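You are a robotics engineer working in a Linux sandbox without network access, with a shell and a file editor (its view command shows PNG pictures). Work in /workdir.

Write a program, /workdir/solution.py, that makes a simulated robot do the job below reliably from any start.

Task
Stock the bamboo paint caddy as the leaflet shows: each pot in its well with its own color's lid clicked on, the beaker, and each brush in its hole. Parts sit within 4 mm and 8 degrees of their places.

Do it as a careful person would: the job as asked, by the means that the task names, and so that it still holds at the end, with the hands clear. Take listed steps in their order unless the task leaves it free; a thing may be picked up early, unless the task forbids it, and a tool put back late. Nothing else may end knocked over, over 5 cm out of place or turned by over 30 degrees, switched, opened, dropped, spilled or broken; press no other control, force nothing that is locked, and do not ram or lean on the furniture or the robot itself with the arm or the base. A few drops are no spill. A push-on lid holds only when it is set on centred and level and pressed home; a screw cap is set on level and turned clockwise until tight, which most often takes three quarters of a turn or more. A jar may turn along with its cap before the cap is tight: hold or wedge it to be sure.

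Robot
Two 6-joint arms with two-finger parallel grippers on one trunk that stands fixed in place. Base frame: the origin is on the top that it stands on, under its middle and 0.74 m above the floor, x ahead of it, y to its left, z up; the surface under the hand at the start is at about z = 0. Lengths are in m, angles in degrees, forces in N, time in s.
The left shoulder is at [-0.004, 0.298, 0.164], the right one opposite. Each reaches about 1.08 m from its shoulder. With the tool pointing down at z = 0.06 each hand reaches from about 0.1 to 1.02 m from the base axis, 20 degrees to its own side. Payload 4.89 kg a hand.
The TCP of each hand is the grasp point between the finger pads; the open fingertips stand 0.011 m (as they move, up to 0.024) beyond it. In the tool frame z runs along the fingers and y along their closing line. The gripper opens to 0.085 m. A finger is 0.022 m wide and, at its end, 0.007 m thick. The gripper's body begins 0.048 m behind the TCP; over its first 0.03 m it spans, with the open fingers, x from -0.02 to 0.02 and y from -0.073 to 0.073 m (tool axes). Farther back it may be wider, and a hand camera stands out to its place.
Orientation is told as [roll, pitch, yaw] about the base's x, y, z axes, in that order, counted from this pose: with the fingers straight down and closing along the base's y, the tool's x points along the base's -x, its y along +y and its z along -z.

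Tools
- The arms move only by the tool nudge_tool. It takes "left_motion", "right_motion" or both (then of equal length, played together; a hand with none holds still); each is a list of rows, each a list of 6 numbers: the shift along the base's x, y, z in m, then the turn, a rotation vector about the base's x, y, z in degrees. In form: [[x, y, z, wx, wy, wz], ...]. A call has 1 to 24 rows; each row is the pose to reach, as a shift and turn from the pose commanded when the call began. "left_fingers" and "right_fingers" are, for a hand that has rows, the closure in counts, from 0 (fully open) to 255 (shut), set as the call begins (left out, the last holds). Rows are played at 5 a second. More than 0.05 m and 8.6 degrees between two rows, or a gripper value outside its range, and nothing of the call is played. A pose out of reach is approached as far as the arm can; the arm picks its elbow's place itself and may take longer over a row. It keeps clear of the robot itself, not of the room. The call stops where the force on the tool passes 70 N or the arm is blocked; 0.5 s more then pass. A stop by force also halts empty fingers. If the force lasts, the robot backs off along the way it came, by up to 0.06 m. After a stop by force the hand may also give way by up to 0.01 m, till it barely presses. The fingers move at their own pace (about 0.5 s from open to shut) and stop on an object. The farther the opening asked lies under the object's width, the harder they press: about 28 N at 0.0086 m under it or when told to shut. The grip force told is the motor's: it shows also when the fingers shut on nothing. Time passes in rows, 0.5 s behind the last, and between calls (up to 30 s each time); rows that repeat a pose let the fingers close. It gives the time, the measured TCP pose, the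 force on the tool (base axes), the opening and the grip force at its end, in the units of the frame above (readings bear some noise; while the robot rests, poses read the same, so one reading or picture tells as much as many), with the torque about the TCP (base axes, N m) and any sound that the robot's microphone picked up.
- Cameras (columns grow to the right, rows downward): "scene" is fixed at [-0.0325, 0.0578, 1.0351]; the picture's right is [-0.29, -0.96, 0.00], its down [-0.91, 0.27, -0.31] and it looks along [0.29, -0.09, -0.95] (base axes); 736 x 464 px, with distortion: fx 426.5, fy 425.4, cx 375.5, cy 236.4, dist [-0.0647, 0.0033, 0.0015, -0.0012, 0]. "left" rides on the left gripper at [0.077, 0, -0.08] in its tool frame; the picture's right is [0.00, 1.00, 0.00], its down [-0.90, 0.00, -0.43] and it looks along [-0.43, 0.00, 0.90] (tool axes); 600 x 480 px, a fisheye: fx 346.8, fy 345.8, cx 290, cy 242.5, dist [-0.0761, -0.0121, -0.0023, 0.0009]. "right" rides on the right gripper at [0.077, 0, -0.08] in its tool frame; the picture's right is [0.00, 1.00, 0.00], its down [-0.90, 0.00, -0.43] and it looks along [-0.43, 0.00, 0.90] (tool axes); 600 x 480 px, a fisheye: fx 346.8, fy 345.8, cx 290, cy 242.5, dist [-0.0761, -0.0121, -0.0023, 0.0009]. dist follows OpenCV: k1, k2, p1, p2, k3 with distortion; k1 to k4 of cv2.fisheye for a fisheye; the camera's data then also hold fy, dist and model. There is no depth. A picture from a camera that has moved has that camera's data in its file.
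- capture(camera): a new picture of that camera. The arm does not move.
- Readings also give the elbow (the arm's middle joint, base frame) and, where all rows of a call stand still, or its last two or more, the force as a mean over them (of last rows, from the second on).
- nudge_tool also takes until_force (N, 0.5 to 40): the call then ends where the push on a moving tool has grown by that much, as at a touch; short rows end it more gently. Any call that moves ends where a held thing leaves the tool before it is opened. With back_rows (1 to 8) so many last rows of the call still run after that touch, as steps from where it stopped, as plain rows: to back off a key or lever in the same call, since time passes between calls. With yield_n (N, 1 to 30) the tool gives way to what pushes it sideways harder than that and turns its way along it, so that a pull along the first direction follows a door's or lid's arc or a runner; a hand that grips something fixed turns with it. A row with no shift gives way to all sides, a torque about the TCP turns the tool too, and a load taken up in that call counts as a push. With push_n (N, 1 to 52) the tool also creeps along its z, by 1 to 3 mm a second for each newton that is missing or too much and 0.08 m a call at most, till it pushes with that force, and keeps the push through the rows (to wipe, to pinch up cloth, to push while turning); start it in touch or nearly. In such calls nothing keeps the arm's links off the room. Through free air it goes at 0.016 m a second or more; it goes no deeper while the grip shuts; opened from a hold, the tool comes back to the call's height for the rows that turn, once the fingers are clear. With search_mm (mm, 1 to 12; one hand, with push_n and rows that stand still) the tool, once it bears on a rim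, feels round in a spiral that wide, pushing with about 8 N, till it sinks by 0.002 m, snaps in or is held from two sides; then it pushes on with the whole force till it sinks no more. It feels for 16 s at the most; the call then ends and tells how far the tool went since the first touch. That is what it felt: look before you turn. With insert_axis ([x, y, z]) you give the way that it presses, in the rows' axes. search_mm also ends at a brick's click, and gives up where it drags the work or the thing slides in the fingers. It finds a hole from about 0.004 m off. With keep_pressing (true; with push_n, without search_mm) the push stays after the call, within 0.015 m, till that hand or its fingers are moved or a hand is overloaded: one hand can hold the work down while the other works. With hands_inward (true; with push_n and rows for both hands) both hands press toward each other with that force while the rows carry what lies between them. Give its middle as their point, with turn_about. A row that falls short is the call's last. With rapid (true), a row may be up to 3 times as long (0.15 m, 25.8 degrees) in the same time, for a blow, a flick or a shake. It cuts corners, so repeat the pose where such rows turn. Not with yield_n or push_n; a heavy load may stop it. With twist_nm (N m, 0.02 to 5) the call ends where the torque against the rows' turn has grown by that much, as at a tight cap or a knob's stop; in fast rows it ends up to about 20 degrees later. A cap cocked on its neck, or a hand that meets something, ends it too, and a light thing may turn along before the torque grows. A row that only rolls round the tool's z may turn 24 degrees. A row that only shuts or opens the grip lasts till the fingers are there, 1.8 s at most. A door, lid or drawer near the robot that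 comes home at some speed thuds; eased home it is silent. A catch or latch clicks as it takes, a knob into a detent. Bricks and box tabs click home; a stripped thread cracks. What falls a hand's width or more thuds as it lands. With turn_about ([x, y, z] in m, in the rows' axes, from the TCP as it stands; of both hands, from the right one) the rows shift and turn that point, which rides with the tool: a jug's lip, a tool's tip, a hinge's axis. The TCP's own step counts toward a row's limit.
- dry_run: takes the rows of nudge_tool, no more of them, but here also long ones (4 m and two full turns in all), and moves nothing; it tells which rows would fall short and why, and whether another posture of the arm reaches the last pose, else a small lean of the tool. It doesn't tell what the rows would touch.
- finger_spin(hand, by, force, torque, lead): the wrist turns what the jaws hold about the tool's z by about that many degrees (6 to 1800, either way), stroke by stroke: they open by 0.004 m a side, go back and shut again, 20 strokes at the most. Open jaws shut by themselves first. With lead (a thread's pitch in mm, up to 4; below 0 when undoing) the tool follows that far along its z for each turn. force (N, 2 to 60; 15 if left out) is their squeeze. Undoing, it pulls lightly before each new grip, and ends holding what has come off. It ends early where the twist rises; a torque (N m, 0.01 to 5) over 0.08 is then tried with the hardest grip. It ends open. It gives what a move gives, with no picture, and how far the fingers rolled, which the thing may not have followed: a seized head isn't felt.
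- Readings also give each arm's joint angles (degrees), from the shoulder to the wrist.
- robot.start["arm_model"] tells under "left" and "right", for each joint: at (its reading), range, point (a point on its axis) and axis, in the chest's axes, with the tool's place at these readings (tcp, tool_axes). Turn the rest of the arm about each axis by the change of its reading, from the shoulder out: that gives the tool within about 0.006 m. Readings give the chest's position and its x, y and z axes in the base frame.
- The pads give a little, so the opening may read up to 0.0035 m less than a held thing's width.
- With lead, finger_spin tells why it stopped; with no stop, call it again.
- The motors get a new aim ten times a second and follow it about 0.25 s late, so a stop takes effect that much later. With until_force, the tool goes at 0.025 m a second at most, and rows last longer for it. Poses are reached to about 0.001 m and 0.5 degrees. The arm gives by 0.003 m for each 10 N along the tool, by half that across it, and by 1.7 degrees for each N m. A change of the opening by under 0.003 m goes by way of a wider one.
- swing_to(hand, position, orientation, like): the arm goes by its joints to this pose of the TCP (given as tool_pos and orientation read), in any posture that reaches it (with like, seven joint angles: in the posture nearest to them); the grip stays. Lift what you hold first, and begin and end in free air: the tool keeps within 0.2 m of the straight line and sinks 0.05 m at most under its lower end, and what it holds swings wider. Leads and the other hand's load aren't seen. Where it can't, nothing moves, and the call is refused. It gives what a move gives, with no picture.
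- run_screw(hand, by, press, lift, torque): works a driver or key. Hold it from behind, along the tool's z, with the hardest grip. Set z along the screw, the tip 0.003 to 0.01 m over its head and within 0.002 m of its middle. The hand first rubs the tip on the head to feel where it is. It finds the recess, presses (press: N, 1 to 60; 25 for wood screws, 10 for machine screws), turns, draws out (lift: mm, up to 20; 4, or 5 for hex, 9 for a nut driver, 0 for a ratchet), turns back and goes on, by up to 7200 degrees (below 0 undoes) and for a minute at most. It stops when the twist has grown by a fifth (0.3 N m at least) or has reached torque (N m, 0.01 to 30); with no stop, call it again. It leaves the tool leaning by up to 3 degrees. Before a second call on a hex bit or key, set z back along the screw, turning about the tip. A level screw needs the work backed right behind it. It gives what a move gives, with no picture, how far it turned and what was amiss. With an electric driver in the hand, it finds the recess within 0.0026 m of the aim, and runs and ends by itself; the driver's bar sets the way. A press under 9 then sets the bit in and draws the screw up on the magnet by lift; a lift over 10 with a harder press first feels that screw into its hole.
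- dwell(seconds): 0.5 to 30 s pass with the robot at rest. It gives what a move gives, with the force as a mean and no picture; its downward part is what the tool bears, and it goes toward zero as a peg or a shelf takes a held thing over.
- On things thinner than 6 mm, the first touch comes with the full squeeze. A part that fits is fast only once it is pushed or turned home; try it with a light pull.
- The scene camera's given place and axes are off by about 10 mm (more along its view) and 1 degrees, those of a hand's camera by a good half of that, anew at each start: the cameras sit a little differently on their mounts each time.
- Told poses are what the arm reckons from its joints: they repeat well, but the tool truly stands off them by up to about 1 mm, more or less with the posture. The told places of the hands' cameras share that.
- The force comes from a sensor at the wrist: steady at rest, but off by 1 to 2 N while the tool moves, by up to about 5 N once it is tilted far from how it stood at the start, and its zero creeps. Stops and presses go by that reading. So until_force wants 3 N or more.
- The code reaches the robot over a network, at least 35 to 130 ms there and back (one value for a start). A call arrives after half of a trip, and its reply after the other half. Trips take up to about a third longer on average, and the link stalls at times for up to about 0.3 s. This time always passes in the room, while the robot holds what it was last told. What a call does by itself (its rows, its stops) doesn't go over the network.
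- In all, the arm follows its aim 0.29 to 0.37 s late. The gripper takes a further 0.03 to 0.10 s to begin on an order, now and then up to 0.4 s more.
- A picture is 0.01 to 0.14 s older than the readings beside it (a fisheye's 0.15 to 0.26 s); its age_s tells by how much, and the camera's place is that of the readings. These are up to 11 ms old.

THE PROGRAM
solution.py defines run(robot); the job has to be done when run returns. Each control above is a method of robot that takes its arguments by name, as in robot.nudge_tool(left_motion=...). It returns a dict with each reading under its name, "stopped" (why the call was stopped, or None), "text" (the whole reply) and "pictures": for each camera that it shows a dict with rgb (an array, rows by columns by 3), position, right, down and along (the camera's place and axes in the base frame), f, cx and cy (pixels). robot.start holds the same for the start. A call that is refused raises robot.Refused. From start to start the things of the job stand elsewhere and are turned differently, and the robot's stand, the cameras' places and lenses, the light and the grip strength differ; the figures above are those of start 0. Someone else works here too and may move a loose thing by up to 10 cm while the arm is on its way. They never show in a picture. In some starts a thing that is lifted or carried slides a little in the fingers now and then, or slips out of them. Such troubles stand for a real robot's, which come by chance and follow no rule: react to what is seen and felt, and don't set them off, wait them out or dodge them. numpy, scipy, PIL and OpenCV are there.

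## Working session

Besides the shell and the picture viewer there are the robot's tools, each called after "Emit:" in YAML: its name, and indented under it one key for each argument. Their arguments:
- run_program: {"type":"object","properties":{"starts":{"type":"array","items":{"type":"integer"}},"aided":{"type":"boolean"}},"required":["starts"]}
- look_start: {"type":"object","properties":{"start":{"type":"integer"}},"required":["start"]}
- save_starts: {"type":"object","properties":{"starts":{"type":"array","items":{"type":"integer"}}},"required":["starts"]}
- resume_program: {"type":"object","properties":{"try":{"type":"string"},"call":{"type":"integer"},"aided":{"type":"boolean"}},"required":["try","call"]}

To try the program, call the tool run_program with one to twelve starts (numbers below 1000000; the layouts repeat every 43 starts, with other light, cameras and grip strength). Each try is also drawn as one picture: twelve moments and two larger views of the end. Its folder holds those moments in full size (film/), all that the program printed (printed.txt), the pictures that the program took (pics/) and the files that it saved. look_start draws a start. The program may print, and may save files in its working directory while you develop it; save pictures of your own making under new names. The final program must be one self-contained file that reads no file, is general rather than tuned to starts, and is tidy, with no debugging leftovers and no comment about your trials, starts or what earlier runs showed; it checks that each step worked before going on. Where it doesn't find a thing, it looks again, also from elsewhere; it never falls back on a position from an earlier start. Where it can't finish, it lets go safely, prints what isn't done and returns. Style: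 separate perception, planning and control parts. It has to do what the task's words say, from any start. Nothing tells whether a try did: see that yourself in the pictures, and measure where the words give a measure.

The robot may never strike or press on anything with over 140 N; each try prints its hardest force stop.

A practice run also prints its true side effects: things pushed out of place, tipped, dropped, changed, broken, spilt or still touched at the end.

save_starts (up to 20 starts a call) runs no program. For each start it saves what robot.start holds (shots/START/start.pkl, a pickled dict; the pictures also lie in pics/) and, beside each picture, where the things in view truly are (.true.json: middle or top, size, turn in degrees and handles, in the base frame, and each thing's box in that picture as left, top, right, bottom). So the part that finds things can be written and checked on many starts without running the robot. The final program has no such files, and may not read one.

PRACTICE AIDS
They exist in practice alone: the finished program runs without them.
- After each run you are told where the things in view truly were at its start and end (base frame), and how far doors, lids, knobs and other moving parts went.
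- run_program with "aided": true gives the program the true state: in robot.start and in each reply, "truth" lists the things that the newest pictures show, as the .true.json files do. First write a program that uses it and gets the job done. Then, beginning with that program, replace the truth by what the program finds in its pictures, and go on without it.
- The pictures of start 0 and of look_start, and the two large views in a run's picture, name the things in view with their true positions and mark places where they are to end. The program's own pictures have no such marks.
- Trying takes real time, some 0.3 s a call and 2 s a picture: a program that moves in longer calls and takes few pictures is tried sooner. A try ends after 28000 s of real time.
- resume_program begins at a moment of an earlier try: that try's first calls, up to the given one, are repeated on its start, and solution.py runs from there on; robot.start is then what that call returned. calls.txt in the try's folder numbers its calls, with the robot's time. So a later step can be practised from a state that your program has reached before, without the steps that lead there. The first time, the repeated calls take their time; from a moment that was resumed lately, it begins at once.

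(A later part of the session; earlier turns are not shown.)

```bash
cd /workdir; cat src/f_job.py
```

```text
# ======================================================================================
# The job
# ======================================================================================

FIRST_LOOKS = [
    ("right", (0.45, -0.40, 0.33, 0, 10)), ("left", (0.50, -0.08, 0.33, 0, 0)), ("left", (0.33, -0.10, 0.33, 0, 20)),
    ("left", (0.50, 0.20, 0.33, 0, 0)), ("left", (0.33, 0.18, 0.33, 0, 20)), ("right", (0.55, -0.25, 0.42, 0, 10)),
    ("right", (0.50, -0.55, 0.42, 0, 10)), ("left", (0.50, 0.00, 0.48, 0, 15)),
]
CALIBRATION_LOOKS = [(0.0, 0.30, 0), (-0.04, 0.22, -100), (0.0, 0.18, 0), (0.04, 0.22, 100), (0.0, 0.28, 50), (0.0, 0.28, -50)]
ATTEMPTS = 10
SQUEEZE = 0.008
TOUCH, LID_PRESS, CADDY_DRAG = 4.0, 9.0, 20.0
HOLE_TRIES = 0.0012 * np.array([(0, 0), (0, 0), (1, 0), (-1, 0), (0, 1), (0, -1), (2, 0), (-2, 0), (1, 1), (-1, -1), (1, -1), (-1, 1)])


class Workplace:
    """Moves the hands about and keeps what is known of the things up to date."""

    def __init__(self, robot):
        self.world = World()
        self.control = Control(robot)
        self.planner = Planner(robot.start, self.world)
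        self.hand = HANDS[0]
        self.load = None
        self.pressed_home = set()

    def travel(self, hand, goal, opening=None, onward=None):
        """Brings a hand to a pose by a clear path; a further pose is checked for reach as well."""
        load = self.load if hand == self.hand else None
        setting = Setting(hand, self.control.pose(other(hand)), max(opening or 0, self.control.opening(hand)),
                          load, (load.name,) if load else ())
        for detour in (0, 2, 4):
            legs = self.planner.route(self.control.pose(hand), np.array(goal, float), setting, detour)
            if legs and self.control.in_reach(hand, legs + ([] if onward is None else [onward])):
                self.control.follow(hand, legs, opening)
                return
        raise Trouble(f"the {hand} hand has no clear path")

    def work_with(self, hand, other_pose):
        """Makes this the working hand, with the other one waiting in that pose."""
        if np.linalg.norm((self.control.pose(other(hand)) - other_pose)[:3]) > 0.02:
            try:
                self.travel(other(hand), other_pose)
            except Trouble:
                self.travel(hand, self.planner.rest_poses(hand)[0])
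                self.travel(other(hand), other_pose)
        self.hand = hand

    def look_at(self, target, distance, yaw=0, hands=HANDS):
        reach = self.planner.viewpoint([self.hand] if self.load else hands, self.control.poses(), target, distance, yaw)
        if reach is None:
            raise Trouble("there is no place to look from")
        self.work_with(reach.hand, reach.other_pose)
        self.travel(self.hand, reach.pose, None if self.load else MAX_OPENING)
        return self.control.look(self.hand)

    def survey(self):
        """Finds the leaflet and the caddy from high up, calibrates both cameras on the caddy, and finds the parts."""
        for hand in HANDS:
            self.control.rise(hand, max(0.0, 0.34 - self.control.pose(hand)[2]))
        looks, uncalibrated = [], list(HANDS)
        for hand, pose in FIRST_LOOKS:
            with contextlib.suppress(Trouble):
                self.work_with(hand, self.planner.rest_poses(other(hand))[0])
                self.travel(hand, pose)
                looks.append((hand, self.control.look(hand)))
                views = [view for _, view in looks]
                self.world.leaflet = find_leaflet(views) if len(views) >= 3 else None
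                while self.world.leaflet is not None and uncalibrated:
                    self.world.caddy = spot_caddy(views)
                    looks += [(uncalibrated[0], view) for view in self.calibrate(uncalibrated[0])]
                    del uncalibrated[0]
            if not uncalibrated:
                break
        else:
            raise Trouble("the leaflet or the caddy was not found")
        views = [view.mounted(self.control.mounts[hand]) for hand, view in looks]
        leaflet = find_leaflet(views)
        self.world.leaflet = self.world.leaflet if leaflet is None else leaflet
        self.take_stock(views)

    def calibrate(self, hand):
        views = []
        for along, distance, yaw in CALIBRATION_LOOKS:
            with contextlib.suppress(Trouble):
                views.append(self.look_at(from_frame(self.world.caddy, [along, 0, CADDY_TOP]), distance, yaw, [hand]))
            fit = calibrate(views, self.world.caddy) if len(views) >= 4 else None
            if fit is not None and fit.support > 0.85:
                self.world.caddy, self.control.mounts[hand] = fit.value
                return views
        raise Trouble(f"the {hand} camera's views of the caddy do not agree")

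    def sweep(self, around, views):
        """Yields ever new views of the table, outward from a place, and adds them to these."""
        targets = from_frame(self.world.leaflet, [(x, y, 0) for x in (-0.40, -0.20, 0.0) for y in (-0.4, -0.2, 0.0, 0.2, 0.4)])
        targets = sorted(targets, key=lambda target: apart(target, around))
        for yaw, target in itertools.product((0, 70), [around * [1, 1, 0]] + targets):
            if yaw or sum(view.sees(target) and unit(view.eye - target)[2] > 0.85 for view in views) < 2:
                with contextlib.suppress(Trouble):
                    views.append(self.look_at(target, 0.36, yaw))
                    yield views[-1]

    def take_stock(self, views):
        """Looks over the table till all the parts are found."""
        fits = [fit for view in views for fit in stock_sightings(view, PARTS, self.world.leaflet)]
        more_views = self.sweep(self.world.caddy, views)
        while len(agreed(fits)) < len(PARTS) and (view := next(more_views, None)):
            fits += stock_sightings(view, PARTS, self.world.leaflet)
        self.world.things.update(agreed(fits))
        for name in PARTS - self.world.things.keys():
            self.world.lose(name, self.world.caddy)
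        self.world.clutter = find_clutter(views, self.world)

    def relocate(self, name):
        """Looks for a lost part, however it stands or lies; tells whether it was found."""
        tried = []
        for view in self.sweep(self.world.lost[name], []):
            for place in likely_places(view, name, self.world):
                if sum(apart(place, old) < 0.025 for old in tried) < 2:
                    tried.append(place)
                    found = fit_anyhow(self.look_round(place, 25 * (len(tried) % 3 - 1)), name, place, self.world)
                    if found is not None:
                        self.world.find(found)
                        return True
        return False

    def look_round(self, place, yaw):
        """Views of a place from near by and from several sides."""
        views = []
        for side in (-70, 0, 70):
            with contextlib.suppress(Trouble):
                views.append(self.look_at(place, 0.22, yaw + side))
        return views

    def notice(self, view, around):
        """Takes note of loose parts near a place that are no longer where they were."""
        for name, thing in self.world.things.items():
            if name not in self.world.seated and apart(thing.foot, around) < 0.2 and thing.kind in ("pot", "beaker"):
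                self.world.things[name] = follow_up(view, thing) or thing

    def check_caddy(self, view):
        """Measures the caddy anew; trouble if it is not where the move was planned for."""
        hiding = [self.world.things[name] for name in self.world.seated] + ([self.held()] if self.load else [])
        before = self.world.caddy
        caddy = follow_up_caddy(view, before, hiding)
        if caddy is None:
            self.find_caddy()
            raise Trouble("the caddy was not where it had been")
        self.world.move_caddy(caddy)
        if apart(caddy, before) > 0.006 or abs(caddy[2] - before[2]) > 3:
            raise Trouble("the caddy has moved")

    def find_caddy(self):
        hiding = [self.world.things[name] for name in self.world.seated]
        for distance, yaw in ((0.38, 0), (0.42, 70), (0.42, -70)):
            view = self.look_at(from_frame(self.world.caddy, CADDY_TOP * UP), distance, yaw)
            caddy = follow_up_caddy(view, self.world.caddy, hiding)
            if caddy is not None:
                self.world.move_caddy(caddy)
                return view
        raise Trouble("the caddy was not found")

    def held(self):
        return in_base(self.load, *self.control.tool(self.hand))


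class Handling(Workplace):
    """Takes things up and sets them down."""

    def slide_caddy(self, slide):
        """Draws the empty caddy a little way over the table."""
        reach = self.planner.caddy_grasp(self.control.poses(), slide)
        if reach is None:
            raise Trouble("there is no room to grasp the caddy")
        hand, before = reach.hand, self.world.caddy
        self.work_with(hand, reach.other_pose)
        self.travel(hand, shifted(reach.pose, HOVER * UP), CADDY_OPENING, reach.pose)
        self.check_caddy(self.control.look(hand))
        start, end = (caddy_grip_pose(self.world.caddy + share * slide, reach.pose[3] - before[2], reach.pose[4]) for share in (0, 1))
        try:
            if self.control.feel(hand, (start - self.control.pose(hand))[:3], 6.0, 0.005):
                raise Trouble("the fingers met something on their way down")
            self.control.set_opening(hand, CADDY_WALL - 2 * SQUEEZE)
            self.control.send(hand, self.control.rows(hand, np.linspace(start, end, 20)), until_force=CADDY_DRAG)
            self.world.move_caddy(self.world.caddy + wrap(self.control.pose(hand) - start)[[0, 1, 3]])
        finally:
            self.control.set_opening(hand, CADDY_OPENING - 0.006)
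            self.control.rise(hand, HOVER)
        self.find_caddy()

    def fetch(self, thing, reach):
        """Grasps a part and lifts it."""
        hand = reach.hand
        self.work_with(hand, reach.other_pose)
        self.travel(hand, shifted(reach.pose, HOVER * UP), approach_opening(thing), reach.pose)
        if thing.fallen:
            self.world.lose(thing.name, thing.middle)
        else:
            thing = self.close_in(thing, reach)
        pick = grasp_poses(thing, *reach.pose[3:])
        if self.control.feel(hand, (pick - self.control.pose(hand))[:3], 6.0, 0.005):
            raise Trouble("the fingers met something on their way down")
        self.control.set_opening(hand, thing.shape.grip_width - SQUEEZE)
        self.load = between_pads(in_tool(thing, *self.control.tool(hand)))
        self.check_grip()
        self.control.rise(hand, HOVER)

    def close_in(self, thing, reach):
        """Looks at a standing part from above it, comes down close and looks again; returns it as it is then."""
        hand = reach.hand
        view = self.control.look(hand)
        self.notice(view, thing.foot)
        found = follow_up(view, thing)
        if found is None:
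            self.world.lose(thing.name, thing.foot)
            raise Trouble("it is not where it was")
        self.world.find(found)
        pick = grasp_poses(found, *reach.pose[3:])
        setting = Setting(hand, reach.other_pose, approach_opening(thing), ignore=(thing.name,), close_up=True)
        if apart(found.foot, thing.foot) > 0.012 or self.planner.slack(pick, setting)[0] < -0.001:
            raise Trouble("it needs another approach")
        self.control.glide(hand, shifted(pick, 0.028 * UP))
        fit = fit_thing([self.control.look(hand)], found, 0.003)
        if fit.support < 0.5 or apart(fit.value.foot, found.foot) > 0.004:
            raise Trouble("it moved while the hand came down")
        return fit.value

    def check_grip(self):
        if abs(self.control.opening(self.hand) - self.load.shape.grip_width) > 0.0055:
            self.world.lose(self.load.name, self.held().middle)
            self.load = None
            raise Trouble("the fingers do not hold it")

    def measure_load(self, view):
        self.check_grip()
        fit = follow_up_load(view, self.load)
        if fit.support < 0.45:
            raise Trouble("it cannot be made out in the fingers")
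        self.load = fit.value

    def carry(self, foot):
        """Brings the held part to where both it and a place are in view; returns the pose that sets it down there."""
        reach = self.planner.place(self.hand, self.control.poses(), self.load, foot)
        if reach is None:
            raise Trouble("there is no room to set it down")
        self.work_with(self.hand, reach.other_pose)
        self.travel(self.hand, sighting_poses(reach.pose), onward=reach.pose)
        return reach.pose

    def touch_down(self, foot, yaw, lead, pace=0.002):
        """Lowers the held part toward a place, over the lead by feel; returns how far short of it the touch came."""
        above = place_poses(self.load, foot + (lead + RUN_IN) * UP, yaw)
        if apart(above, self.control.pose(self.hand)) > 0.006:
            self.control.glide(self.hand, place_poses(self.load, foot + HOVER * UP, yaw))
        self.control.glide(self.hand, above)
        self.control.steer_down(self.hand, self.load.foot, foot + lead * UP)
        touched = self.control.feel(self.hand, -(lead + 0.008) * UP, TOUCH, pace)
        self.check_grip()
        if not touched:
            raise Trouble("it meets nothing where it should")
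        return self.held().foot[2] - foot[2]

    def seat(self):
        """Sets the held part into its well or hole, or clicks the held lid onto its pot."""
        name = self.load.name
        yaw = self.carry(self.world.seat(name).foot)[3]
        view = self.control.look(self.hand)
        self.measure_load(view)
        self.check_caddy(view)
        if self.load.kind == "lid":
            self.click_on(view, yaw)
        else:
            self.insert(yaw)
        self.world.find(self.world.seat(name))
        self.release()

    def insert(self, yaw):
        """A brush that meets the caddy's top tells by that where its foot is, and then tries round about."""
        foot = self.world.seat(self.load.name).foot
        for ahead, aside in HOLE_TRIES if self.load.kind == "brush" else HOLE_TRIES[:1]:
            short = self.touch_down(foot + ahead * level(yaw) + aside * level(yaw + 90), yaw, CADDY_TOP - SEAT_Z + 0.007)
            if short < 0.007:
                return
            if self.load.kind == "brush" and abs(short + SEAT_Z - CADDY_TOP) < 0.007:
                self.load = with_foot_at(self.load, *self.control.tool(self.hand), CADDY_TOP)
        raise Trouble("it does not go home")

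    def click_on(self, view, yaw):
        foot = self.world.seat(self.load.name).foot
        pot = confirm(view, self.world.seat(("pot", self.load.colour)), 0.003)
        if pot is not None:
            foot[:2] = pot.at(POT.height)[:2]
        clicks = self.control.clicks
        if self.touch_down(foot, yaw, 0.011, 0.001) > 0.004 and self.control.clicks == clicks:
            raise Trouble("it does not sit on its pot")
        self.control.feel(self.hand, -0.006 * UP, LID_PRESS, 0.001)
        if self.control.clicks == clicks and self.held().foot[2] > foot[2] + 0.001:
            raise Trouble("it does not click")
        self.pressed_home.add(self.load.name)

    def set_down(self, foot):
        """Stands or lays the held part at a place outside the caddy."""
        pose = self.carry(foot)
        self.control.glide(self.hand, shifted(pose, HOVER * UP))
        self.let_go(HOVER + 0.01)

    def let_go(self, depth):
        """Lowers the held part till it rests on something, and opens the hand."""
        self.control.feel(self.hand, -depth * UP, TOUCH, 0.003)
        self.world.lose(self.load.name, self.held().middle)
        self.release()

    def release(self):
        opening, self.load = release_opening(self.load), None
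        self.control.set_opening(self.hand, opening)
        self.control.rise(self.hand, HOVER)

    def back_off(self):
        """Lifts the working hand clear after trouble, and finds out whether it still holds its part."""
        with contextlib.suppress(Trouble):
            if self.load:
                self.check_grip()
        setting = Setting(self.hand, self.control.pose(other(self.hand)), self.control.opening(self.hand), self.load,
                          (self.load.name,) if self.load else ())
        lifts = np.arange(0.0, 0.12, 0.02)
        clear = self.planner.slack(shifted(np.tile(self.control.pose(self.hand), (len(lifts), 1)), np.outer(lifts, UP)), setting)
        with contextlib.suppress(Trouble):
            self.control.rise(self.hand, lifts[np.minimum(clear, 0).argmax()])


class Job(Handling):
    """The leaflet's steps: each part is fetched, seated and checked, and tried anew after trouble."""

    def work(self):
        self.survey()
        self.make_room()
        for name in self.order():
            self.stock(name)
        for name in self.review():
            self.stock(name)

    def make_room(self):
        slide = self.planner.caddy_slide()
        try:
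            if slide.any():
                self.slide_caddy(slide)
        except Trouble as trouble:
            print(f"caddy: {trouble}")
            self.back_off()

    def order(self):
        """The leaflet's order; among the brushes, one that would be in a shoulder's way comes last."""
        return sorted(PARTS, key=lambda name: name[0] == "brush" and self.planner.crowding(self.world.caddy, name[1:]))

    def stock(self, name):
        kind, colour = name
        if kind == "lid" and ("pot", colour) not in self.world.seated:
            return
        origin = [self.world.things[name].foot] if name in self.world.things else []
        for attempt in range(ATTEMPTS):
            self.planner.variety = 1.5 * max(0, attempt - 2)
            if name in self.world.lost and not self.load and not self.relocate(name):
                print(f"{colour} {kind}: it was not found")
                return
            try:
                if self.advance(name):
                    self.world.seated.add(name)
                    return
            except Trouble as trouble:
                print(f"{colour} {kind}: {trouble}")
                self.back_off()
        self.put_away(origin)

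    def advance(self, name):
        """Brings a part to its seat, or to a place from which that can be done; tells whether it is seated then."""
        if self.load is None:
            thing = self.world.things[name]
            if self.is_seated(thing):
                return True
            reach = self.planner.pick(self.control.poses(), thing, self.world.seat(name).foot)
            if reach is None:
                self.relay(thing)
                return False
            self.fetch(thing, reach)
        self.seat()
        if not self.is_seated(confirm(self.control.look(self.hand), self.world.seat(name), 0.003)):
            self.world.lose(name, self.world.seat(name).foot)
            raise Trouble("it does not show in its place")
        return True

    def is_seated(self, thing):
        if thing is None or thing.kind == "lid" and thing.name not in self.pressed_home:
            return False
        return thing.lean < 5 and np.linalg.norm(thing.middle - self.world.seat(thing.name).middle) < 0.003

    def relay(self, thing):
        """Moves a part to a free place; one that can be stood up there must be within reach of its seat from there."""
        present, seat = self.control.poses(), self.world.seat(thing.name).foot
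        for spot in self.planner.free_spots(thing.foot)[:40:2]:
            reach = self.planner.pick(present, thing, spot, final=False)
            if reach and (thing.kind == "brush" or self.planner.pick(present, Thing(*thing.name, spot), seat)):
                self.fetch(thing, reach)
                self.set_down(spot)
                return
        raise Trouble("neither hand can bring it to its place")

    def put_away(self, places):
        """Sets down what the hand still holds: at one of these places, else at a free one, else right below."""
        for place in places + list(self.planner.free_spots(self.control.pose(self.hand))[:3]):
            try:
                if self.load:
                    self.set_down(place)
            except Trouble:
                self.back_off()
        if self.load:
            self.let_go(self.held().foot[2] + 0.01)

    def review(self):
        """Looks over the stocked caddy; returns the parts that do not show in their places."""
        doubtful = [(kind, colour) for kind, colour in self.order() if (kind, colour) in self.world.seated
                    and not (kind == "pot" and ("lid", colour) in self.world.seated)]
        self.planner.variety = 0.0
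        for yaw in (0, 0, 60, -60, 100):
            with contextlib.suppress(Trouble):
                if doubtful:
                    view = self.look_at(self.world.seat(doubtful[0]).middle, 0.26, yaw)
                    self.check_caddy(view)
                    doubtful = [name for name in doubtful if not self.is_seated(confirm(view, self.world.seat(name), 0.003))]
        for name in doubtful:
            self.world.lose(name, self.world.seat(name).foot)
            yield name

    def clear_hands(self):
        for hand in (self.hand, other(self.hand)):
            for pose in self.planner.rest_poses(hand):
                with contextlib.suppress(Trouble):
                    if self.planner.swings_clear(hand, self.control.pose(hand), pose, self.world.things.values()):
                        self.travel(hand, pose)
                        break


def run(robot):
    job = Job(robot)
    try:
        job.work()
    except Trouble as trouble:
        print(f"Stopped: {trouble}")
    job.clear_hands()
    missing = [f"{colour} {kind}" for kind, colour in PARTS if (kind, colour) not in job.world.seated]
    print("Not done: " + ", ".join(missing) if missing else "The caddy is stocked.")
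```

```bash
cd /workdir; cat src/d_plan.py
```

```text
def corner_gap(*beyond):
    """Distance to a solid, from the distances beyond its faces."""
    beyond = np.stack(beyond)
    return np.linalg.norm(np.maximum(beyond, 0), axis=0) + np.minimum(beyond.max(0), 0)


def thing_gap(points, thing):
    offset = points - thing.middle
    along = offset @ thing.axis
    across = np.linalg.norm(offset - along[..., None] * thing.axis, axis=-1)
    return corner_gap(across - thing.shape.radius, abs(along) - thing.shape.height / 2)


def caddy_gap(points, caddy):
    x, y, z = np.moveaxis(into_frame(caddy, points), -1, 0)
    return corner_gap(abs(x) - CADDY_HALF[0], abs(y) - CADDY_HALF[1], z - CADDY_TOP)


def leaflet_gap(points, leaflet):
    """Distance to the leaflet, to the wall behind it, and to what may stand in line with it at other workplaces."""
    x, y, z = np.moveaxis(into_frame(leaflet, points), -1, 0)
    lean = np.radians(LEAFLET_LEAN)
    front = np.maximum(z * np.sin(lean) - x * np.cos(lean), z - LEAFLET_LENGTH * np.cos(lean))
    return np.minimum(corner_gap(front, np.minimum(abs(y) - LEAFLET_WIDTH / 2, WORKPLACE_HALF - abs(y))), WALL_BEHIND - x)


MAST = [
    (np.array([0.0, 0.0, 0.0]), np.array([0.0, 0.0, 0.03]), 0.051),
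    (np.array([0.0, 0.0, 0.0]), np.array([0.0, 0.0, 0.09]), 0.030),
    (np.array([0.062, -0.014, 0.097]), np.array([-0.08, -0.014, 0.097]), 0.014),
    (np.array([0.062, 0.014, 0.097]), np.array([-0.08, 0.014, 0.097]), 0.014),
    (np.array([0.007, 0.0, 0.10]), np.array([-0.176, 0.0, 0.80]), 0.020),
]
BODY_MARGIN, FURNITURE_MARGIN, TRAVEL_MARGIN = 0.022, 0.012, 0.015
WORKPLACE_HALF, WALL_BEHIND = 0.58, 0.26
TILTS, BRUSH_TILTS = (0, 10, -10, 20, -20, 30, -30, 40), (0, -5, 5, -10, 10, -15, -20, -30, -40)
LEAST_TILT, MOST_TILT, LYING = -50, 55, 75
YAWS = np.arange(-180.0, 180.0, 10.0)
HOVER = 0.075
SHOULDER_SWEEP, MOST_SLIDE = 0.245, np.array([0.038, 0.038, 20.0])
CADDY_WALL, CADDY_OPENING = 0.039, 0.058
POLAR_SCALE = np.array([0.008, 1.0, 1.0, 0.002, 0.004])


@dataclass(frozen=True)
class Setting:
    """What counts for one hand's clearances, besides its pose."""
    hand: str
    other_pose: np.ndarray
    opening: float
    load: Thing = None
    ignore: tuple = ()
    close_up: bool = False


@dataclass(frozen=True)
class Reach:
    """A pose for a hand, with the pose in which the other one waits meanwhile."""
    hand: str
    other_pose: np.ndarray
    pose: np.ndarray
    cost: float


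def other(hand):
    return HANDS[hand == HANDS[0]]


def shifted(poses, shift):
    moved = np.array(poses, float)
    moved[..., :3] += shift
    return moved


def turned_poses(yaw, tilt):
    yaw, tilt = np.broadcast_arrays(yaw, tilt)
    return np.stack([0 * yaw, 0 * yaw, 0 * yaw, yaw, tilt], -1).astype(float)


def held_over(poses, points, ground):
    """The poses, raised as far as it takes to keep these points of the tool above a height."""
    lowest = poses[..., 2] + (tool_axes(poses)[..., 2, :] @ np.transpose(points)).min(-1)
    return shifted(poses, np.multiply.outer(np.maximum(ground - lowest, 0), UP))


def fingertips(thing):
    """The corners of the fingers' ends when they hold this part, with a little room beyond them."""
    return np.array([[x, 0.0, fingertip_reach(thing.shape.grip_width) + 0.0024] for x in (-0.011, 0.011)])


def grasp_poses(thing, yaw, tilt):
    poses = turned_poses(yaw, tilt)
    poses = shifted(poses, thing.at(thing.shape.grip_height) - thing.shape.grip_depth * tool_axes(poses)[..., 2])
    return held_over(poses, fingertips(thing), max(thing.fallen * thing.rims()[:, 2].min(), 0.0))


def grasp_choices(thing, final):
    """Ways to grasp a part, as (cost, yaws, tilt), the cheapest first. The pads lie along its axis.
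    A final grasp is one from which it can be seated; another one may only serve to stand or lay it on the table."""
    if thing.lean < 5:
        return [(abs(tilt) / 4, YAWS, tilt) for tilt in (BRUSH_TILTS if thing.kind == "brush" else TILTS)]
    least, most = (LEAST_TILT, max(BRUSH_TILTS)) if thing.kind == "brush" else (min(TILTS), max(TILTS))
    choices = []
    for side, tilt in itertools.product((1, -1), range(LEAST_TILT, MOST_TILT + 1, 5)):
        yaws = YAWS if thing.lean > 175 else np.array([bearing(side * thing.axis)])
        upright = tilt - side * thing.lean
        beyond = abs(upright - np.clip(upright, LEAST_TILT + 2, MOST_TILT - 2))
        if least + 2 <= upright <= most or not final and beyond <= LYING + 2:
            choices.append(((tilt / 25) ** 2 + (setting_tilt(upright) / 25) ** 2 + 12 * (beyond > 0), yaws, tilt))
    return sorted(choices, key=lambda choice: choice[0])


def setting_tilt(upright):
    """The tilt at which a held part is upright, or if that is too much, the one at which it nearly lies."""
    if LEAST_TILT - 8 <= upright <= MOST_TILT:
        return upright
    return np.clip(upright - np.sign(upright) * LYING, LEAST_TILT, MOST_TILT)


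def place_poses(load, foot, yaw):
    """Poses in which a held part has its foot at this place."""
    poses = turned_poses(yaw, setting_tilt(np.degrees(np.arctan2(load.axis[0], -load.axis[2]))))
    return held_over(shifted(poses, foot - tool_axes(poses) @ load.foot), np.vstack([fingertips(load), load.rims()]), 0.0)


def caddy_grip_pose(caddy, side, tilt):
    x, y, _ = np.mean([SEATS["pot", "black"], SEATS["pot", "pink"]], 0)
    pose = turned_poses(caddy[2] + side, tilt)
    return shifted(pose, from_frame(caddy, [x, y, SEAT_Z + 0.004]) - fingertip_reach(CADDY_WALL) * tool_axes(pose)[:, 2])


def sighting_poses(place):
    """Poses drawn back from a place so far that the held part no longer hides it."""
    return shifted(place, -0.095 * tool_axes(place)[..., 2])


def view_poses(target, distance, yaw, tilt):
    """Poses whose camera has the target in the part of the picture that the fingers leave free."""
    poses = turned_poses(yaw, tilt)
    sight = CAMERA_AXES @ unit([0.0, -0.15, 1.0])
    return shifted(poses, target - np.einsum("pij,pj->pi", tool_axes(poses), CAMERA_PLACE + distance * sight))


def approach_opening(thing):
    return thing.shape.grip_width + (0.018 if thing.kind == "brush" else 0.013)


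def release_opening(thing):
    return thing.shape.grip_width + (0.014 if thing.kind == "brush" else 0.008)


class Planner:
    """Chooses poses and paths that keep the arms clear of the robot and of the room."""

    def __init__(self, start, world):
        self.arms = {hand: Arm(start, hand) for hand in HANDS}
        self.world = world
        self.random = np.random.default_rng(0)
        self.variety = 0.0

    def floor(self, points):
        """The height up to which there may be things that are not known as yet, or not one by one."""
        if self.world.leaflet is None or self.world.caddy is None:
            return 0.28
        if all(("brush", colour) in self.world.things for colour in BRUSHES):
            return 0.03
        return np.where(caddy_gap(points * [1, 1, 0], self.world.caddy) < 0.06, 0.07, 0.16)

    def slack(self, poses, setting):
        """For each pose, the least clearance beyond the margin; below zero it is not to be taken."""
        poses = np.atleast_2d(poses)
        easy, links = self.arms[setting.hand].posture(poses)
        balls = hand_balls(setting.opening)
        if setting.load is not None:
            shape = setting.load.shape
            heights = np.linspace(0, shape.height, 2 + int(shape.height / 0.05))
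            skin = np.vstack([circle(setting.load.at(h), setting.load.axis, shape.radius, 6)[0] for h in heights])
            balls = np.vstack([balls, np.c_[skin, np.full(len(skin), 0.002)]])
        centres = poses[:, None, :3] + np.einsum("pij,bj->pbi", tool_axes(poses), balls[:, :3])
        wrist, wrist_radii = link_balls(links, ("wrist 1", "wrist 2", "wrist 3"))
        centres, radii = np.hstack([centres, wrist]), np.r_[balls[:, 3], wrist_radii]

        margin = 0.001 if setting.close_up else TRAVEL_MARGIN
        gaps = [centres[..., 2] - (0.0 if setting.close_up else self.floor(centres)) - margin]
        for start, end, radius in (links[name] for name in ("base", "shoulder", "upper arm")):
            gaps.append(capsule_gap(centres, start[:, None], end[:, None], radius) - BODY_MARGIN)
        slack = (np.min(gaps, 0) - radii).min(1)

        arm, arm_radii = link_balls(links, ("shoulder", "upper arm", "elbow", "forearm"))
        centres, radii = np.hstack([centres, arm]), np.r_[radii, arm_radii]
        gaps = [capsule_gap(centres, *capsule) - FURNITURE_MARGIN for capsule in MAST]
        gaps += [capsule_gap(centres, *capsule) - BODY_MARGIN
                 for capsule in self.arm_capsules(other(setting.hand), setting.other_pose)]
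        gaps += [thing_gap(centres, thing) - margin
                 for name, thing in self.world.things.items() if name not in setting.ignore]
        if self.world.caddy is not None:
            gaps.append(caddy_gap(centres, self.world.caddy) - margin)
        if self.world.leaflet is not None:
            gaps.append(leaflet_gap(centres, self.world.leaflet) - FURNITURE_MARGIN - margin)
        return np.where(easy, np.minimum(slack, (np.min(gaps, 0) - radii).min(1)), -1.0)

    def arm_capsules(self, hand, pose):
        _, links = self.arms[hand].posture(pose[None])
        along = tool_axes(pose)[:, 2]
        capsules = [(start[0], end[0], radius) for start, end, radius in links.values()]
        return capsules + [(pose[:3] - 0.06 * along, pose[:3] - 0.11 * along, 0.105)]

    def rest_poses(self, hand):
        """Poses in which an arm waits out of the other one's way."""
        arm = self.arms[hand]
        return arm.from_polar([(-arm.side * outward, reach, height, 0, 0) for outward, reach, height in (
            (25, 0.40, 0.38), (0, 0.30, 0.55), (-25, 0.28, 0.62), (70, 0.40, 0.38))])

    def awkwardness(self, hand, poses):
        """A cost for strained postures; after a failure it holds some chance, so that other poses get their turn."""
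        _, reach, _, yaw, _ = self.arms[hand].to_polar(poses).T
        chance = self.variety * self.random.uniform(size=len(poses))
        return (yaw / 120) ** 2 + 10 * np.maximum(0.22 - reach, 0) + 10 * np.maximum(reach - 0.8, 0) + chance

    def stroke_cost(self, poses, setting):
        """Cost of coming straight down to each pose and leaving it again; infinite where there is no room."""
        close_up = replace(setting, close_up=True, load=None)
        stages = [(shifted(poses, lift * UP), close_up) for lift in (0.0, 0.015, 0.035, 0.055)]
        stages.append((shifted(poses, HOVER * UP), replace(setting, load=None)))
        if setting.load is not None:
            stages.append((sighting_poses(poses), setting))
        slack = np.full(len(poses), np.inf)
        for stage, stage_setting in stages:
            alive = slack > 0
            if alive.any():
                slack[alive] = np.minimum(slack[alive], self.slack(stage[alive], stage_setting))
        return np.where(slack > 0, self.awkwardness(setting.hand, poses) + 0.01 / (abs(slack) + 0.001), np.inf)

    def swings_clear(self, hand, start, goal, things):
        """Whether the shoulder, which turns with the arm whatever its path, clears these things between two poses."""
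        arm = self.arms[hand]
        _, links = arm.posture(arm.from_polar(np.linspace(*arm.to_polar([start, goal]), 30)))
        _, ends, radius = links["shoulder"]
        return all(thing_gap(ends, thing).min() > radius + TRAVEL_MARGIN for thing in things)

    def best_reach(self, hands, present, options):
        """The cheapest of the (cost, pose) that options(hand, other pose) yields; None if none has room."""
        best, things = Reach(None, None, None, np.inf), self.world.things.values()
        pairs = [(0.3 * rank + 1.5 * (np.linalg.norm((rest - present[other(hand)])[:3]) > 0.02), hand, rest)
                 for hand in hands for rank, rest in enumerate(self.rest_poses(other(hand)))]
        for bother, hand, rest in sorted(pairs, key=lambda pair: pair[0]):
            bother += self.variety * self.random.uniform()
            waiting = Setting(other(hand), self.rest_poses(hand)[0], MAX_OPENING)
            if (bother < best.cost and self.slack(rest, waiting)[0] > 0
                    and self.swings_clear(other(hand), present[other(hand)], rest, things)):
                for cost, pose in options(hand, rest):
                    if bother + cost < best.cost and self.swings_clear(hand, present[hand], pose, things):
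                        best = Reach(hand, rest, pose, bother + cost)
        return best if best.hand else None

    def viewpoint(self, hands, present, target, distance, yaw):
        """Where to look at a target from, if possible at this distance and this yaw from the arm's heading."""
        turned, farther, tilts = (grid.ravel() for grid in np.meshgrid(np.arange(-60.0, 61.0, 15.0), (0, 0.04, 0.09, 0.15), TILTS))

        def options(hand, rest):
            heading = bearing(target - self.arms[hand].shoulder)
            poses = view_poses(target, distance + farther[:, None], heading + yaw + turned, tilts)
            cost = abs(turned) / 25 + 20 * farther + abs(tilts) / 10 + 0.3 * self.awkwardness(hand, poses)
            cost[self.slack(poses, Setting(hand, rest, MAX_OPENING)) < 0.003] = np.inf
            yield cost.min(), poses[cost.argmin()]

        return self.best_reach(hands, present, options)

    def place_options(self, load, foot, hand, rest):
        """Yields the best pose; it costs more if the part, once there, would shut an arm in."""
        poses = place_poses(load, foot, YAWS)
        ignore = (load.name, ("pot", load.colour)) if load.kind == "lid" else (load.name,)
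        cost = self.stroke_cost(poses, Setting(hand, rest, release_opening(load), load, ignore))
        pose = poses[cost.argmin()]
        shut_in = [not self.swings_clear(arm, start, self.rest_poses(arm)[0], [Thing(*load.name, foot)])
                   for arm, start in ((hand, pose), (other(hand), rest))]
        yield cost.min() + 10 * sum(shut_in), pose

    def place(self, hand, present, load, foot):
        """How to set a held part down at a place."""
        return self.best_reach([hand], present, functools.partial(self.place_options, load, foot))

    def pick(self, present, thing, foot, final=True):
        """How to grasp a part so that the same hand can set it down at a place."""
        def options(hand, rest):
            least = np.inf
            for strain, yaws, tilt in grasp_choices(thing, final):
                if strain > least:
                    return
                poses = grasp_poses(thing, yaws, tilt)
                cost = strain + self.stroke_cost(poses, Setting(hand, rest, approach_opening(thing), ignore=(thing.name,)))
                if cost.min() < least:
                    pose = poses[cost.argmin()]
                    place_cost, _ = next(self.place_options(in_tool(thing, pose[:3], tool_axes(pose)), foot, hand, rest))
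                    least = min(least, cost.min() + place_cost)
                    yield cost.min() + place_cost, pose

        return self.best_reach(HANDS, present, options)

    def obstacles(self):
        """Places on the table where something other than the caddy is."""
        marks = [self.world.clutter, sheet_points(self.world.leaflet, np.linspace(-1, 1, 100), 0.0)]
        marks += [thing.rims() for thing in self.world.things.values()]
        marks += [circle(foot, UP, 0.08, 24)[0] for foot in [MAST[0][0]] + [arm.shoulder for arm in self.arms.values()]]
        return np.vstack(marks) * [1, 1, 0]

    def free_spots(self, near):
        """Bare places on the table between the robot and the leaflet, the nearest first."""
        spots = table_grid(0.04).reshape(-1, 3)
        gaps = [KDTree(self.obstacles()).query(spots)[0], caddy_gap(spots, self.world.caddy),
                -into_frame(self.world.leaflet, spots)[:, 0], spots[:, 0] - 0.08]
        spots = spots[np.min(gaps, 0) > 0.07]
        return spots[np.argsort(apart(spots, near) + apart(spots, self.world.caddy))]

    def crowding(self, caddy, colours=BRUSHES):
        """How far these brushes, once in the caddy, would stand inside the circles that the shoulders sweep."""
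        holes = from_frame(caddy, [SEATS["brush", colour] for colour in colours])
        return sum(np.maximum(SHOULDER_SWEEP - apart(holes, arm.shoulder), 0).sum() for arm in self.arms.values())

    def caddy_slide(self):
        """A small move [x, y, yaw] of the caddy over bare table that takes its brush holes out of the shoulders' way."""
        caddy, obstacles = self.world.caddy, self.obstacles()
        obstacles = obstacles[caddy_gap(obstacles, caddy) < 0.12]
        room = np.minimum(caddy_gap(obstacles, caddy) - 0.001, 0.018)
        steps = np.linspace(-1, 1, 9)
        slides = [np.array([x, y, yaw]) for x, y, yaw in itertools.product(steps, repeat=3) if np.hypot(x, y) < 1.07]
        slides.sort(key=lambda slide: self.crowding(caddy + slide * MOST_SLIDE) + 0.004 * np.linalg.norm(slide))
        return next(slide for slide in slides * MOST_SLIDE
                    if all((caddy_gap(obstacles, caddy + share * slide) > room).all() for share in (0.3, 0.6, 1.0)))

    def caddy_grasp(self, present, slide):
        """How to take the empty caddy by the wall between its two middle wells, for this move."""
        def options(hand, rest):
            for side, tilt in itertools.product((0, 180), (0, 10, -10)):
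                poses = np.array([caddy_grip_pose(self.world.caddy + share * slide, side, tilt) for share in (0, 1)])
                yield abs(tilt) / 2 + self.stroke_cost(shifted(poses, 0.016 * UP), Setting(hand, rest, CADDY_OPENING)).max(), poses[0]

        return self.best_reach(HANDS, present, options)

    def route(self, start, goal, setting, detour):
        """A clear path as a list of legs, each an array of poses; None if none is found.
        With a detour above zero it is not the shortest one, but one by chance."""
        arm = self.arms[setting.hand]
        ends = arm.to_polar([start, goal])
        least = min(0.0, self.slack(np.array([start, goal]), setting).min() - 0.001)
        nodes = [ends] + [ends + [0, 0, lift, 0, 0] for lift in (0.03, 0.07, 0.12, 0.2)]
        spread = self.random.uniform(-1, 1, (160, 5)) * [25, 0.15, 0.12, 40, 15 * (setting.load is None)]
        spread[:, 2] += 0.1
        nodes.append(ends[0] + self.random.uniform(0, 1, (160, 5)) * (ends[1] - ends[0]) + spread)
        nodes = np.vstack(nodes)
        nodes = np.vstack([ends, nodes[2:][self.slack(arm.from_polar(nodes[2:]), setting) > 0]])
        lengths = np.linalg.norm((nodes[:, None] - nodes) * POLAR_SCALE, axis=-1) + 0.03
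        tolls = np.exp(detour * self.random.uniform(size=lengths.shape))
        legs = {}
        for _ in range(400):
            distance, before = dijkstra(lengths * tolls, indices=0, return_predecessors=True)
            if not np.isfinite(distance[1]):
                break
            chain = [1]
            while chain[0]:
                chain.insert(0, before[chain[0]])
            for a, b in itertools.pairwise(chain):
                if (a, b) not in legs:
                    legs[a, b] = arm.from_polar(np.linspace(nodes[a], nodes[b], int(lengths[a, b] / 0.012)))
                    if self.slack(legs[a, b], setting).min() < least:
                        lengths[a, b] = lengths[b, a] = np.inf
                        break
            else:
                return [legs[pair] for pair in itertools.pairwise(chain)]
        return None
```

Emit:
run_program:
  starts: [5,1]
  aided: true

```text
start 5: the program ran to its end; ended at 710 s after 471 calls; force stops 0; side effects: none; picture: runs/014_start5/film.png
truly, at the start (base frame, m): bamboo paint caddy middle [0.246, -0.203, 0.012], turned -165.0 degrees; yellow paint pot middle [0.504, -0.04, 0.018], turned -169.0 degrees; orange paint pot middle [0.403, 0.141, 0.018], turned 103.0 degrees; pink paint pot middle [0.31, 0.152, 0.018], turned 136.0 degrees; purple paint pot middle [0.263, -0.031, 0.018], turned -111.0 degrees; blue paint pot middle [0.378, -0.031, 0.018], turned -162.0 degrees; teal paint pot middle [0.369, 0.063, 0.018], turned -131.0 degrees; black paint pot middle [0.17, 0.004, 0.018], turned 38.0 degrees; white beaker middle [0.495, -0.25, 0.031], turned 174.0 degrees; red mop brush middle [0.503, -0.539, 0.081], turned -105.0 degrees; green filbert brush middle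 [0.445, -0.523, 0.076], turned -105.0 degrees; blue detail brush middle [0.561, -0.555, 0.071], turned -105.0 degrees; yellow pot lid middle [0.279, -0.447, 0.024], turned -91.0 degrees; orange pot lid middle [0.202, -0.368, 0.024], turned -91.0 degrees; pink pot lid middle [0.436, -0.372, 0.024], turned -91.0 degrees; purple pot lid middle [0.201, -0.446, 0.024], turned -91.0 degrees
truly, at the end (base frame, m): bamboo paint caddy middle [0.256, -0.164, 0.012], turned 175.0 degrees; yellow paint pot middle [0.384, -0.137, 0.026], turned -159.0 degrees; orange paint pot middle [0.318, -0.132, 0.026], turned 82.0 degrees; pink paint pot middle [0.255, -0.126, 0.026], turned 116.0 degrees; purple paint pot middle [0.189, -0.12, 0.026], turned -111.0 degrees; blue paint pot middle [0.377, -0.209, 0.026], turned 168.0 degrees; teal paint pot middle [0.313, -0.203, 0.026], turned -151.0 degrees; black paint pot middle [0.248, -0.198, 0.026], turned -1.0 degrees; white beaker middle [0.18, -0.191, 0.039], turned -155.0 degrees; red mop brush middle [0.119, -0.197, 0.083], turned 6.0 degrees; green filbert brush middle [0.123, -0.151, 0.078], turned -5.0 degrees; blue detail brush middle [0.127, -0.106, 0.073], turned -15.0 degrees; yellow pot lid middle [0.384, -0.137, 0.043], turned -60.0 degrees; orange pot lid middle [0.318, -0.132, 0.043], turned -1.0 degrees; pink pot lid middle [0.255, -0.126, 0.043], turned -71.0 degrees; purple pot lid middle [0.189, -0.12, 0.043], turned -1.0 degrees
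yellow pot: it moved while the hand came down
yellow pot: it is not where it was
The caddy is stocked.

start 1: the program ran to its end; ended at 1011 s after 601 calls; force stops 0; side effects: none; picture: runs/014_start1/film.png
truly, at the start (base frame, m): bamboo paint caddy middle [0.296, -0.184, 0.012], turned 13.0 degrees; yellow paint pot middle [0.176, 0.14, 0.018], turned -17.0 degrees; orange paint pot middle [0.131, 0.0, 0.018], turned -100.0 degrees; pink paint pot middle [0.336, 0.12, 0.018], turned -86.0 degrees; purple paint pot middle [0.351, 0.051, 0.018], turned -60.0 degrees; blue paint pot middle [0.49, -0.007, 0.018], turned 27.0 degrees; teal paint pot middle [0.237, -0.003, 0.018], turned 22.0 degrees; black paint pot middle [0.415, 0.138, 0.018], turned -129.0 degrees; white beaker middle [0.498, 0.215, 0.031], turned -114.0 degrees; red mop brush middle [0.435, -0.49, 0.081], turned -92.0 degrees; green filbert brush middle [0.375, -0.488, 0.076], turned -92.0 degrees; blue detail brush middle [0.495, -0.492, 0.071], turned -92.0 degrees; yellow pot lid middle [0.342, -0.413, 0.024], turned -91.0 degrees; orange pot lid middle [0.265, -0.333, 0.024], turned -91.0 degrees; pink pot lid middle [0.499, -0.337, 0.024], turned -91.0 degrees; purple pot lid middle [0.264, -0.411, 0.024], turned -91.0 degrees
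truly, at the end (base frame, m): bamboo paint caddy middle [0.296, -0.184, 0.012], turned 13.0 degrees; yellow paint pot middle [0.184, -0.249, 0.026], turned -47.0 degrees; orange paint pot middle [0.083, -0.033, 0.018], turned -106.0 degrees; pink paint pot middle [0.31, -0.22, 0.026], turned -126.0 degrees; purple paint pot middle [0.372, -0.204, 0.026], turned -120.0 degrees; blue paint pot middle [0.167, -0.179, 0.026], turned 36.0 degrees; teal paint pot middle [0.23, -0.165, 0.026], turned 2.0 degrees; black paint pot middle [0.294, -0.15, 0.026], turned -149.0 degrees; white beaker middle [0.36, -0.134, 0.039], turned -133.0 degrees; red mop brush middle [0.416, -0.109, 0.083], turned 18.0 degrees; green filbert brush middle [0.426, -0.153, 0.078], turned 7.0 degrees; blue detail brush middle [0.437, -0.198, 0.073], turned -62.0 degrees; yellow pot lid middle [0.184, -0.249, 0.043], turned -131.0 degrees; orange pot lid middle [0.265, -0.333, 0.024], turned -91.0 degrees; pink pot lid middle [0.31, -0.22, 0.043], turned -81.0 degrees; purple pot lid middle [0.372, -0.204, 0.043], turned -71.0 degrees
orange pot: it moved while the hand came down
orange pot: it is not where it was
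orange pot: it is not where it was
orange pot: it is not where it was
orange pot: it is not where it was
orange pot: it is not where it was
orange pot: it is not where it was
orange pot: it is not where it was
orange pot: it is not where it was
orange pot: it is not where it was
Not done: orange pot, orange lid
```

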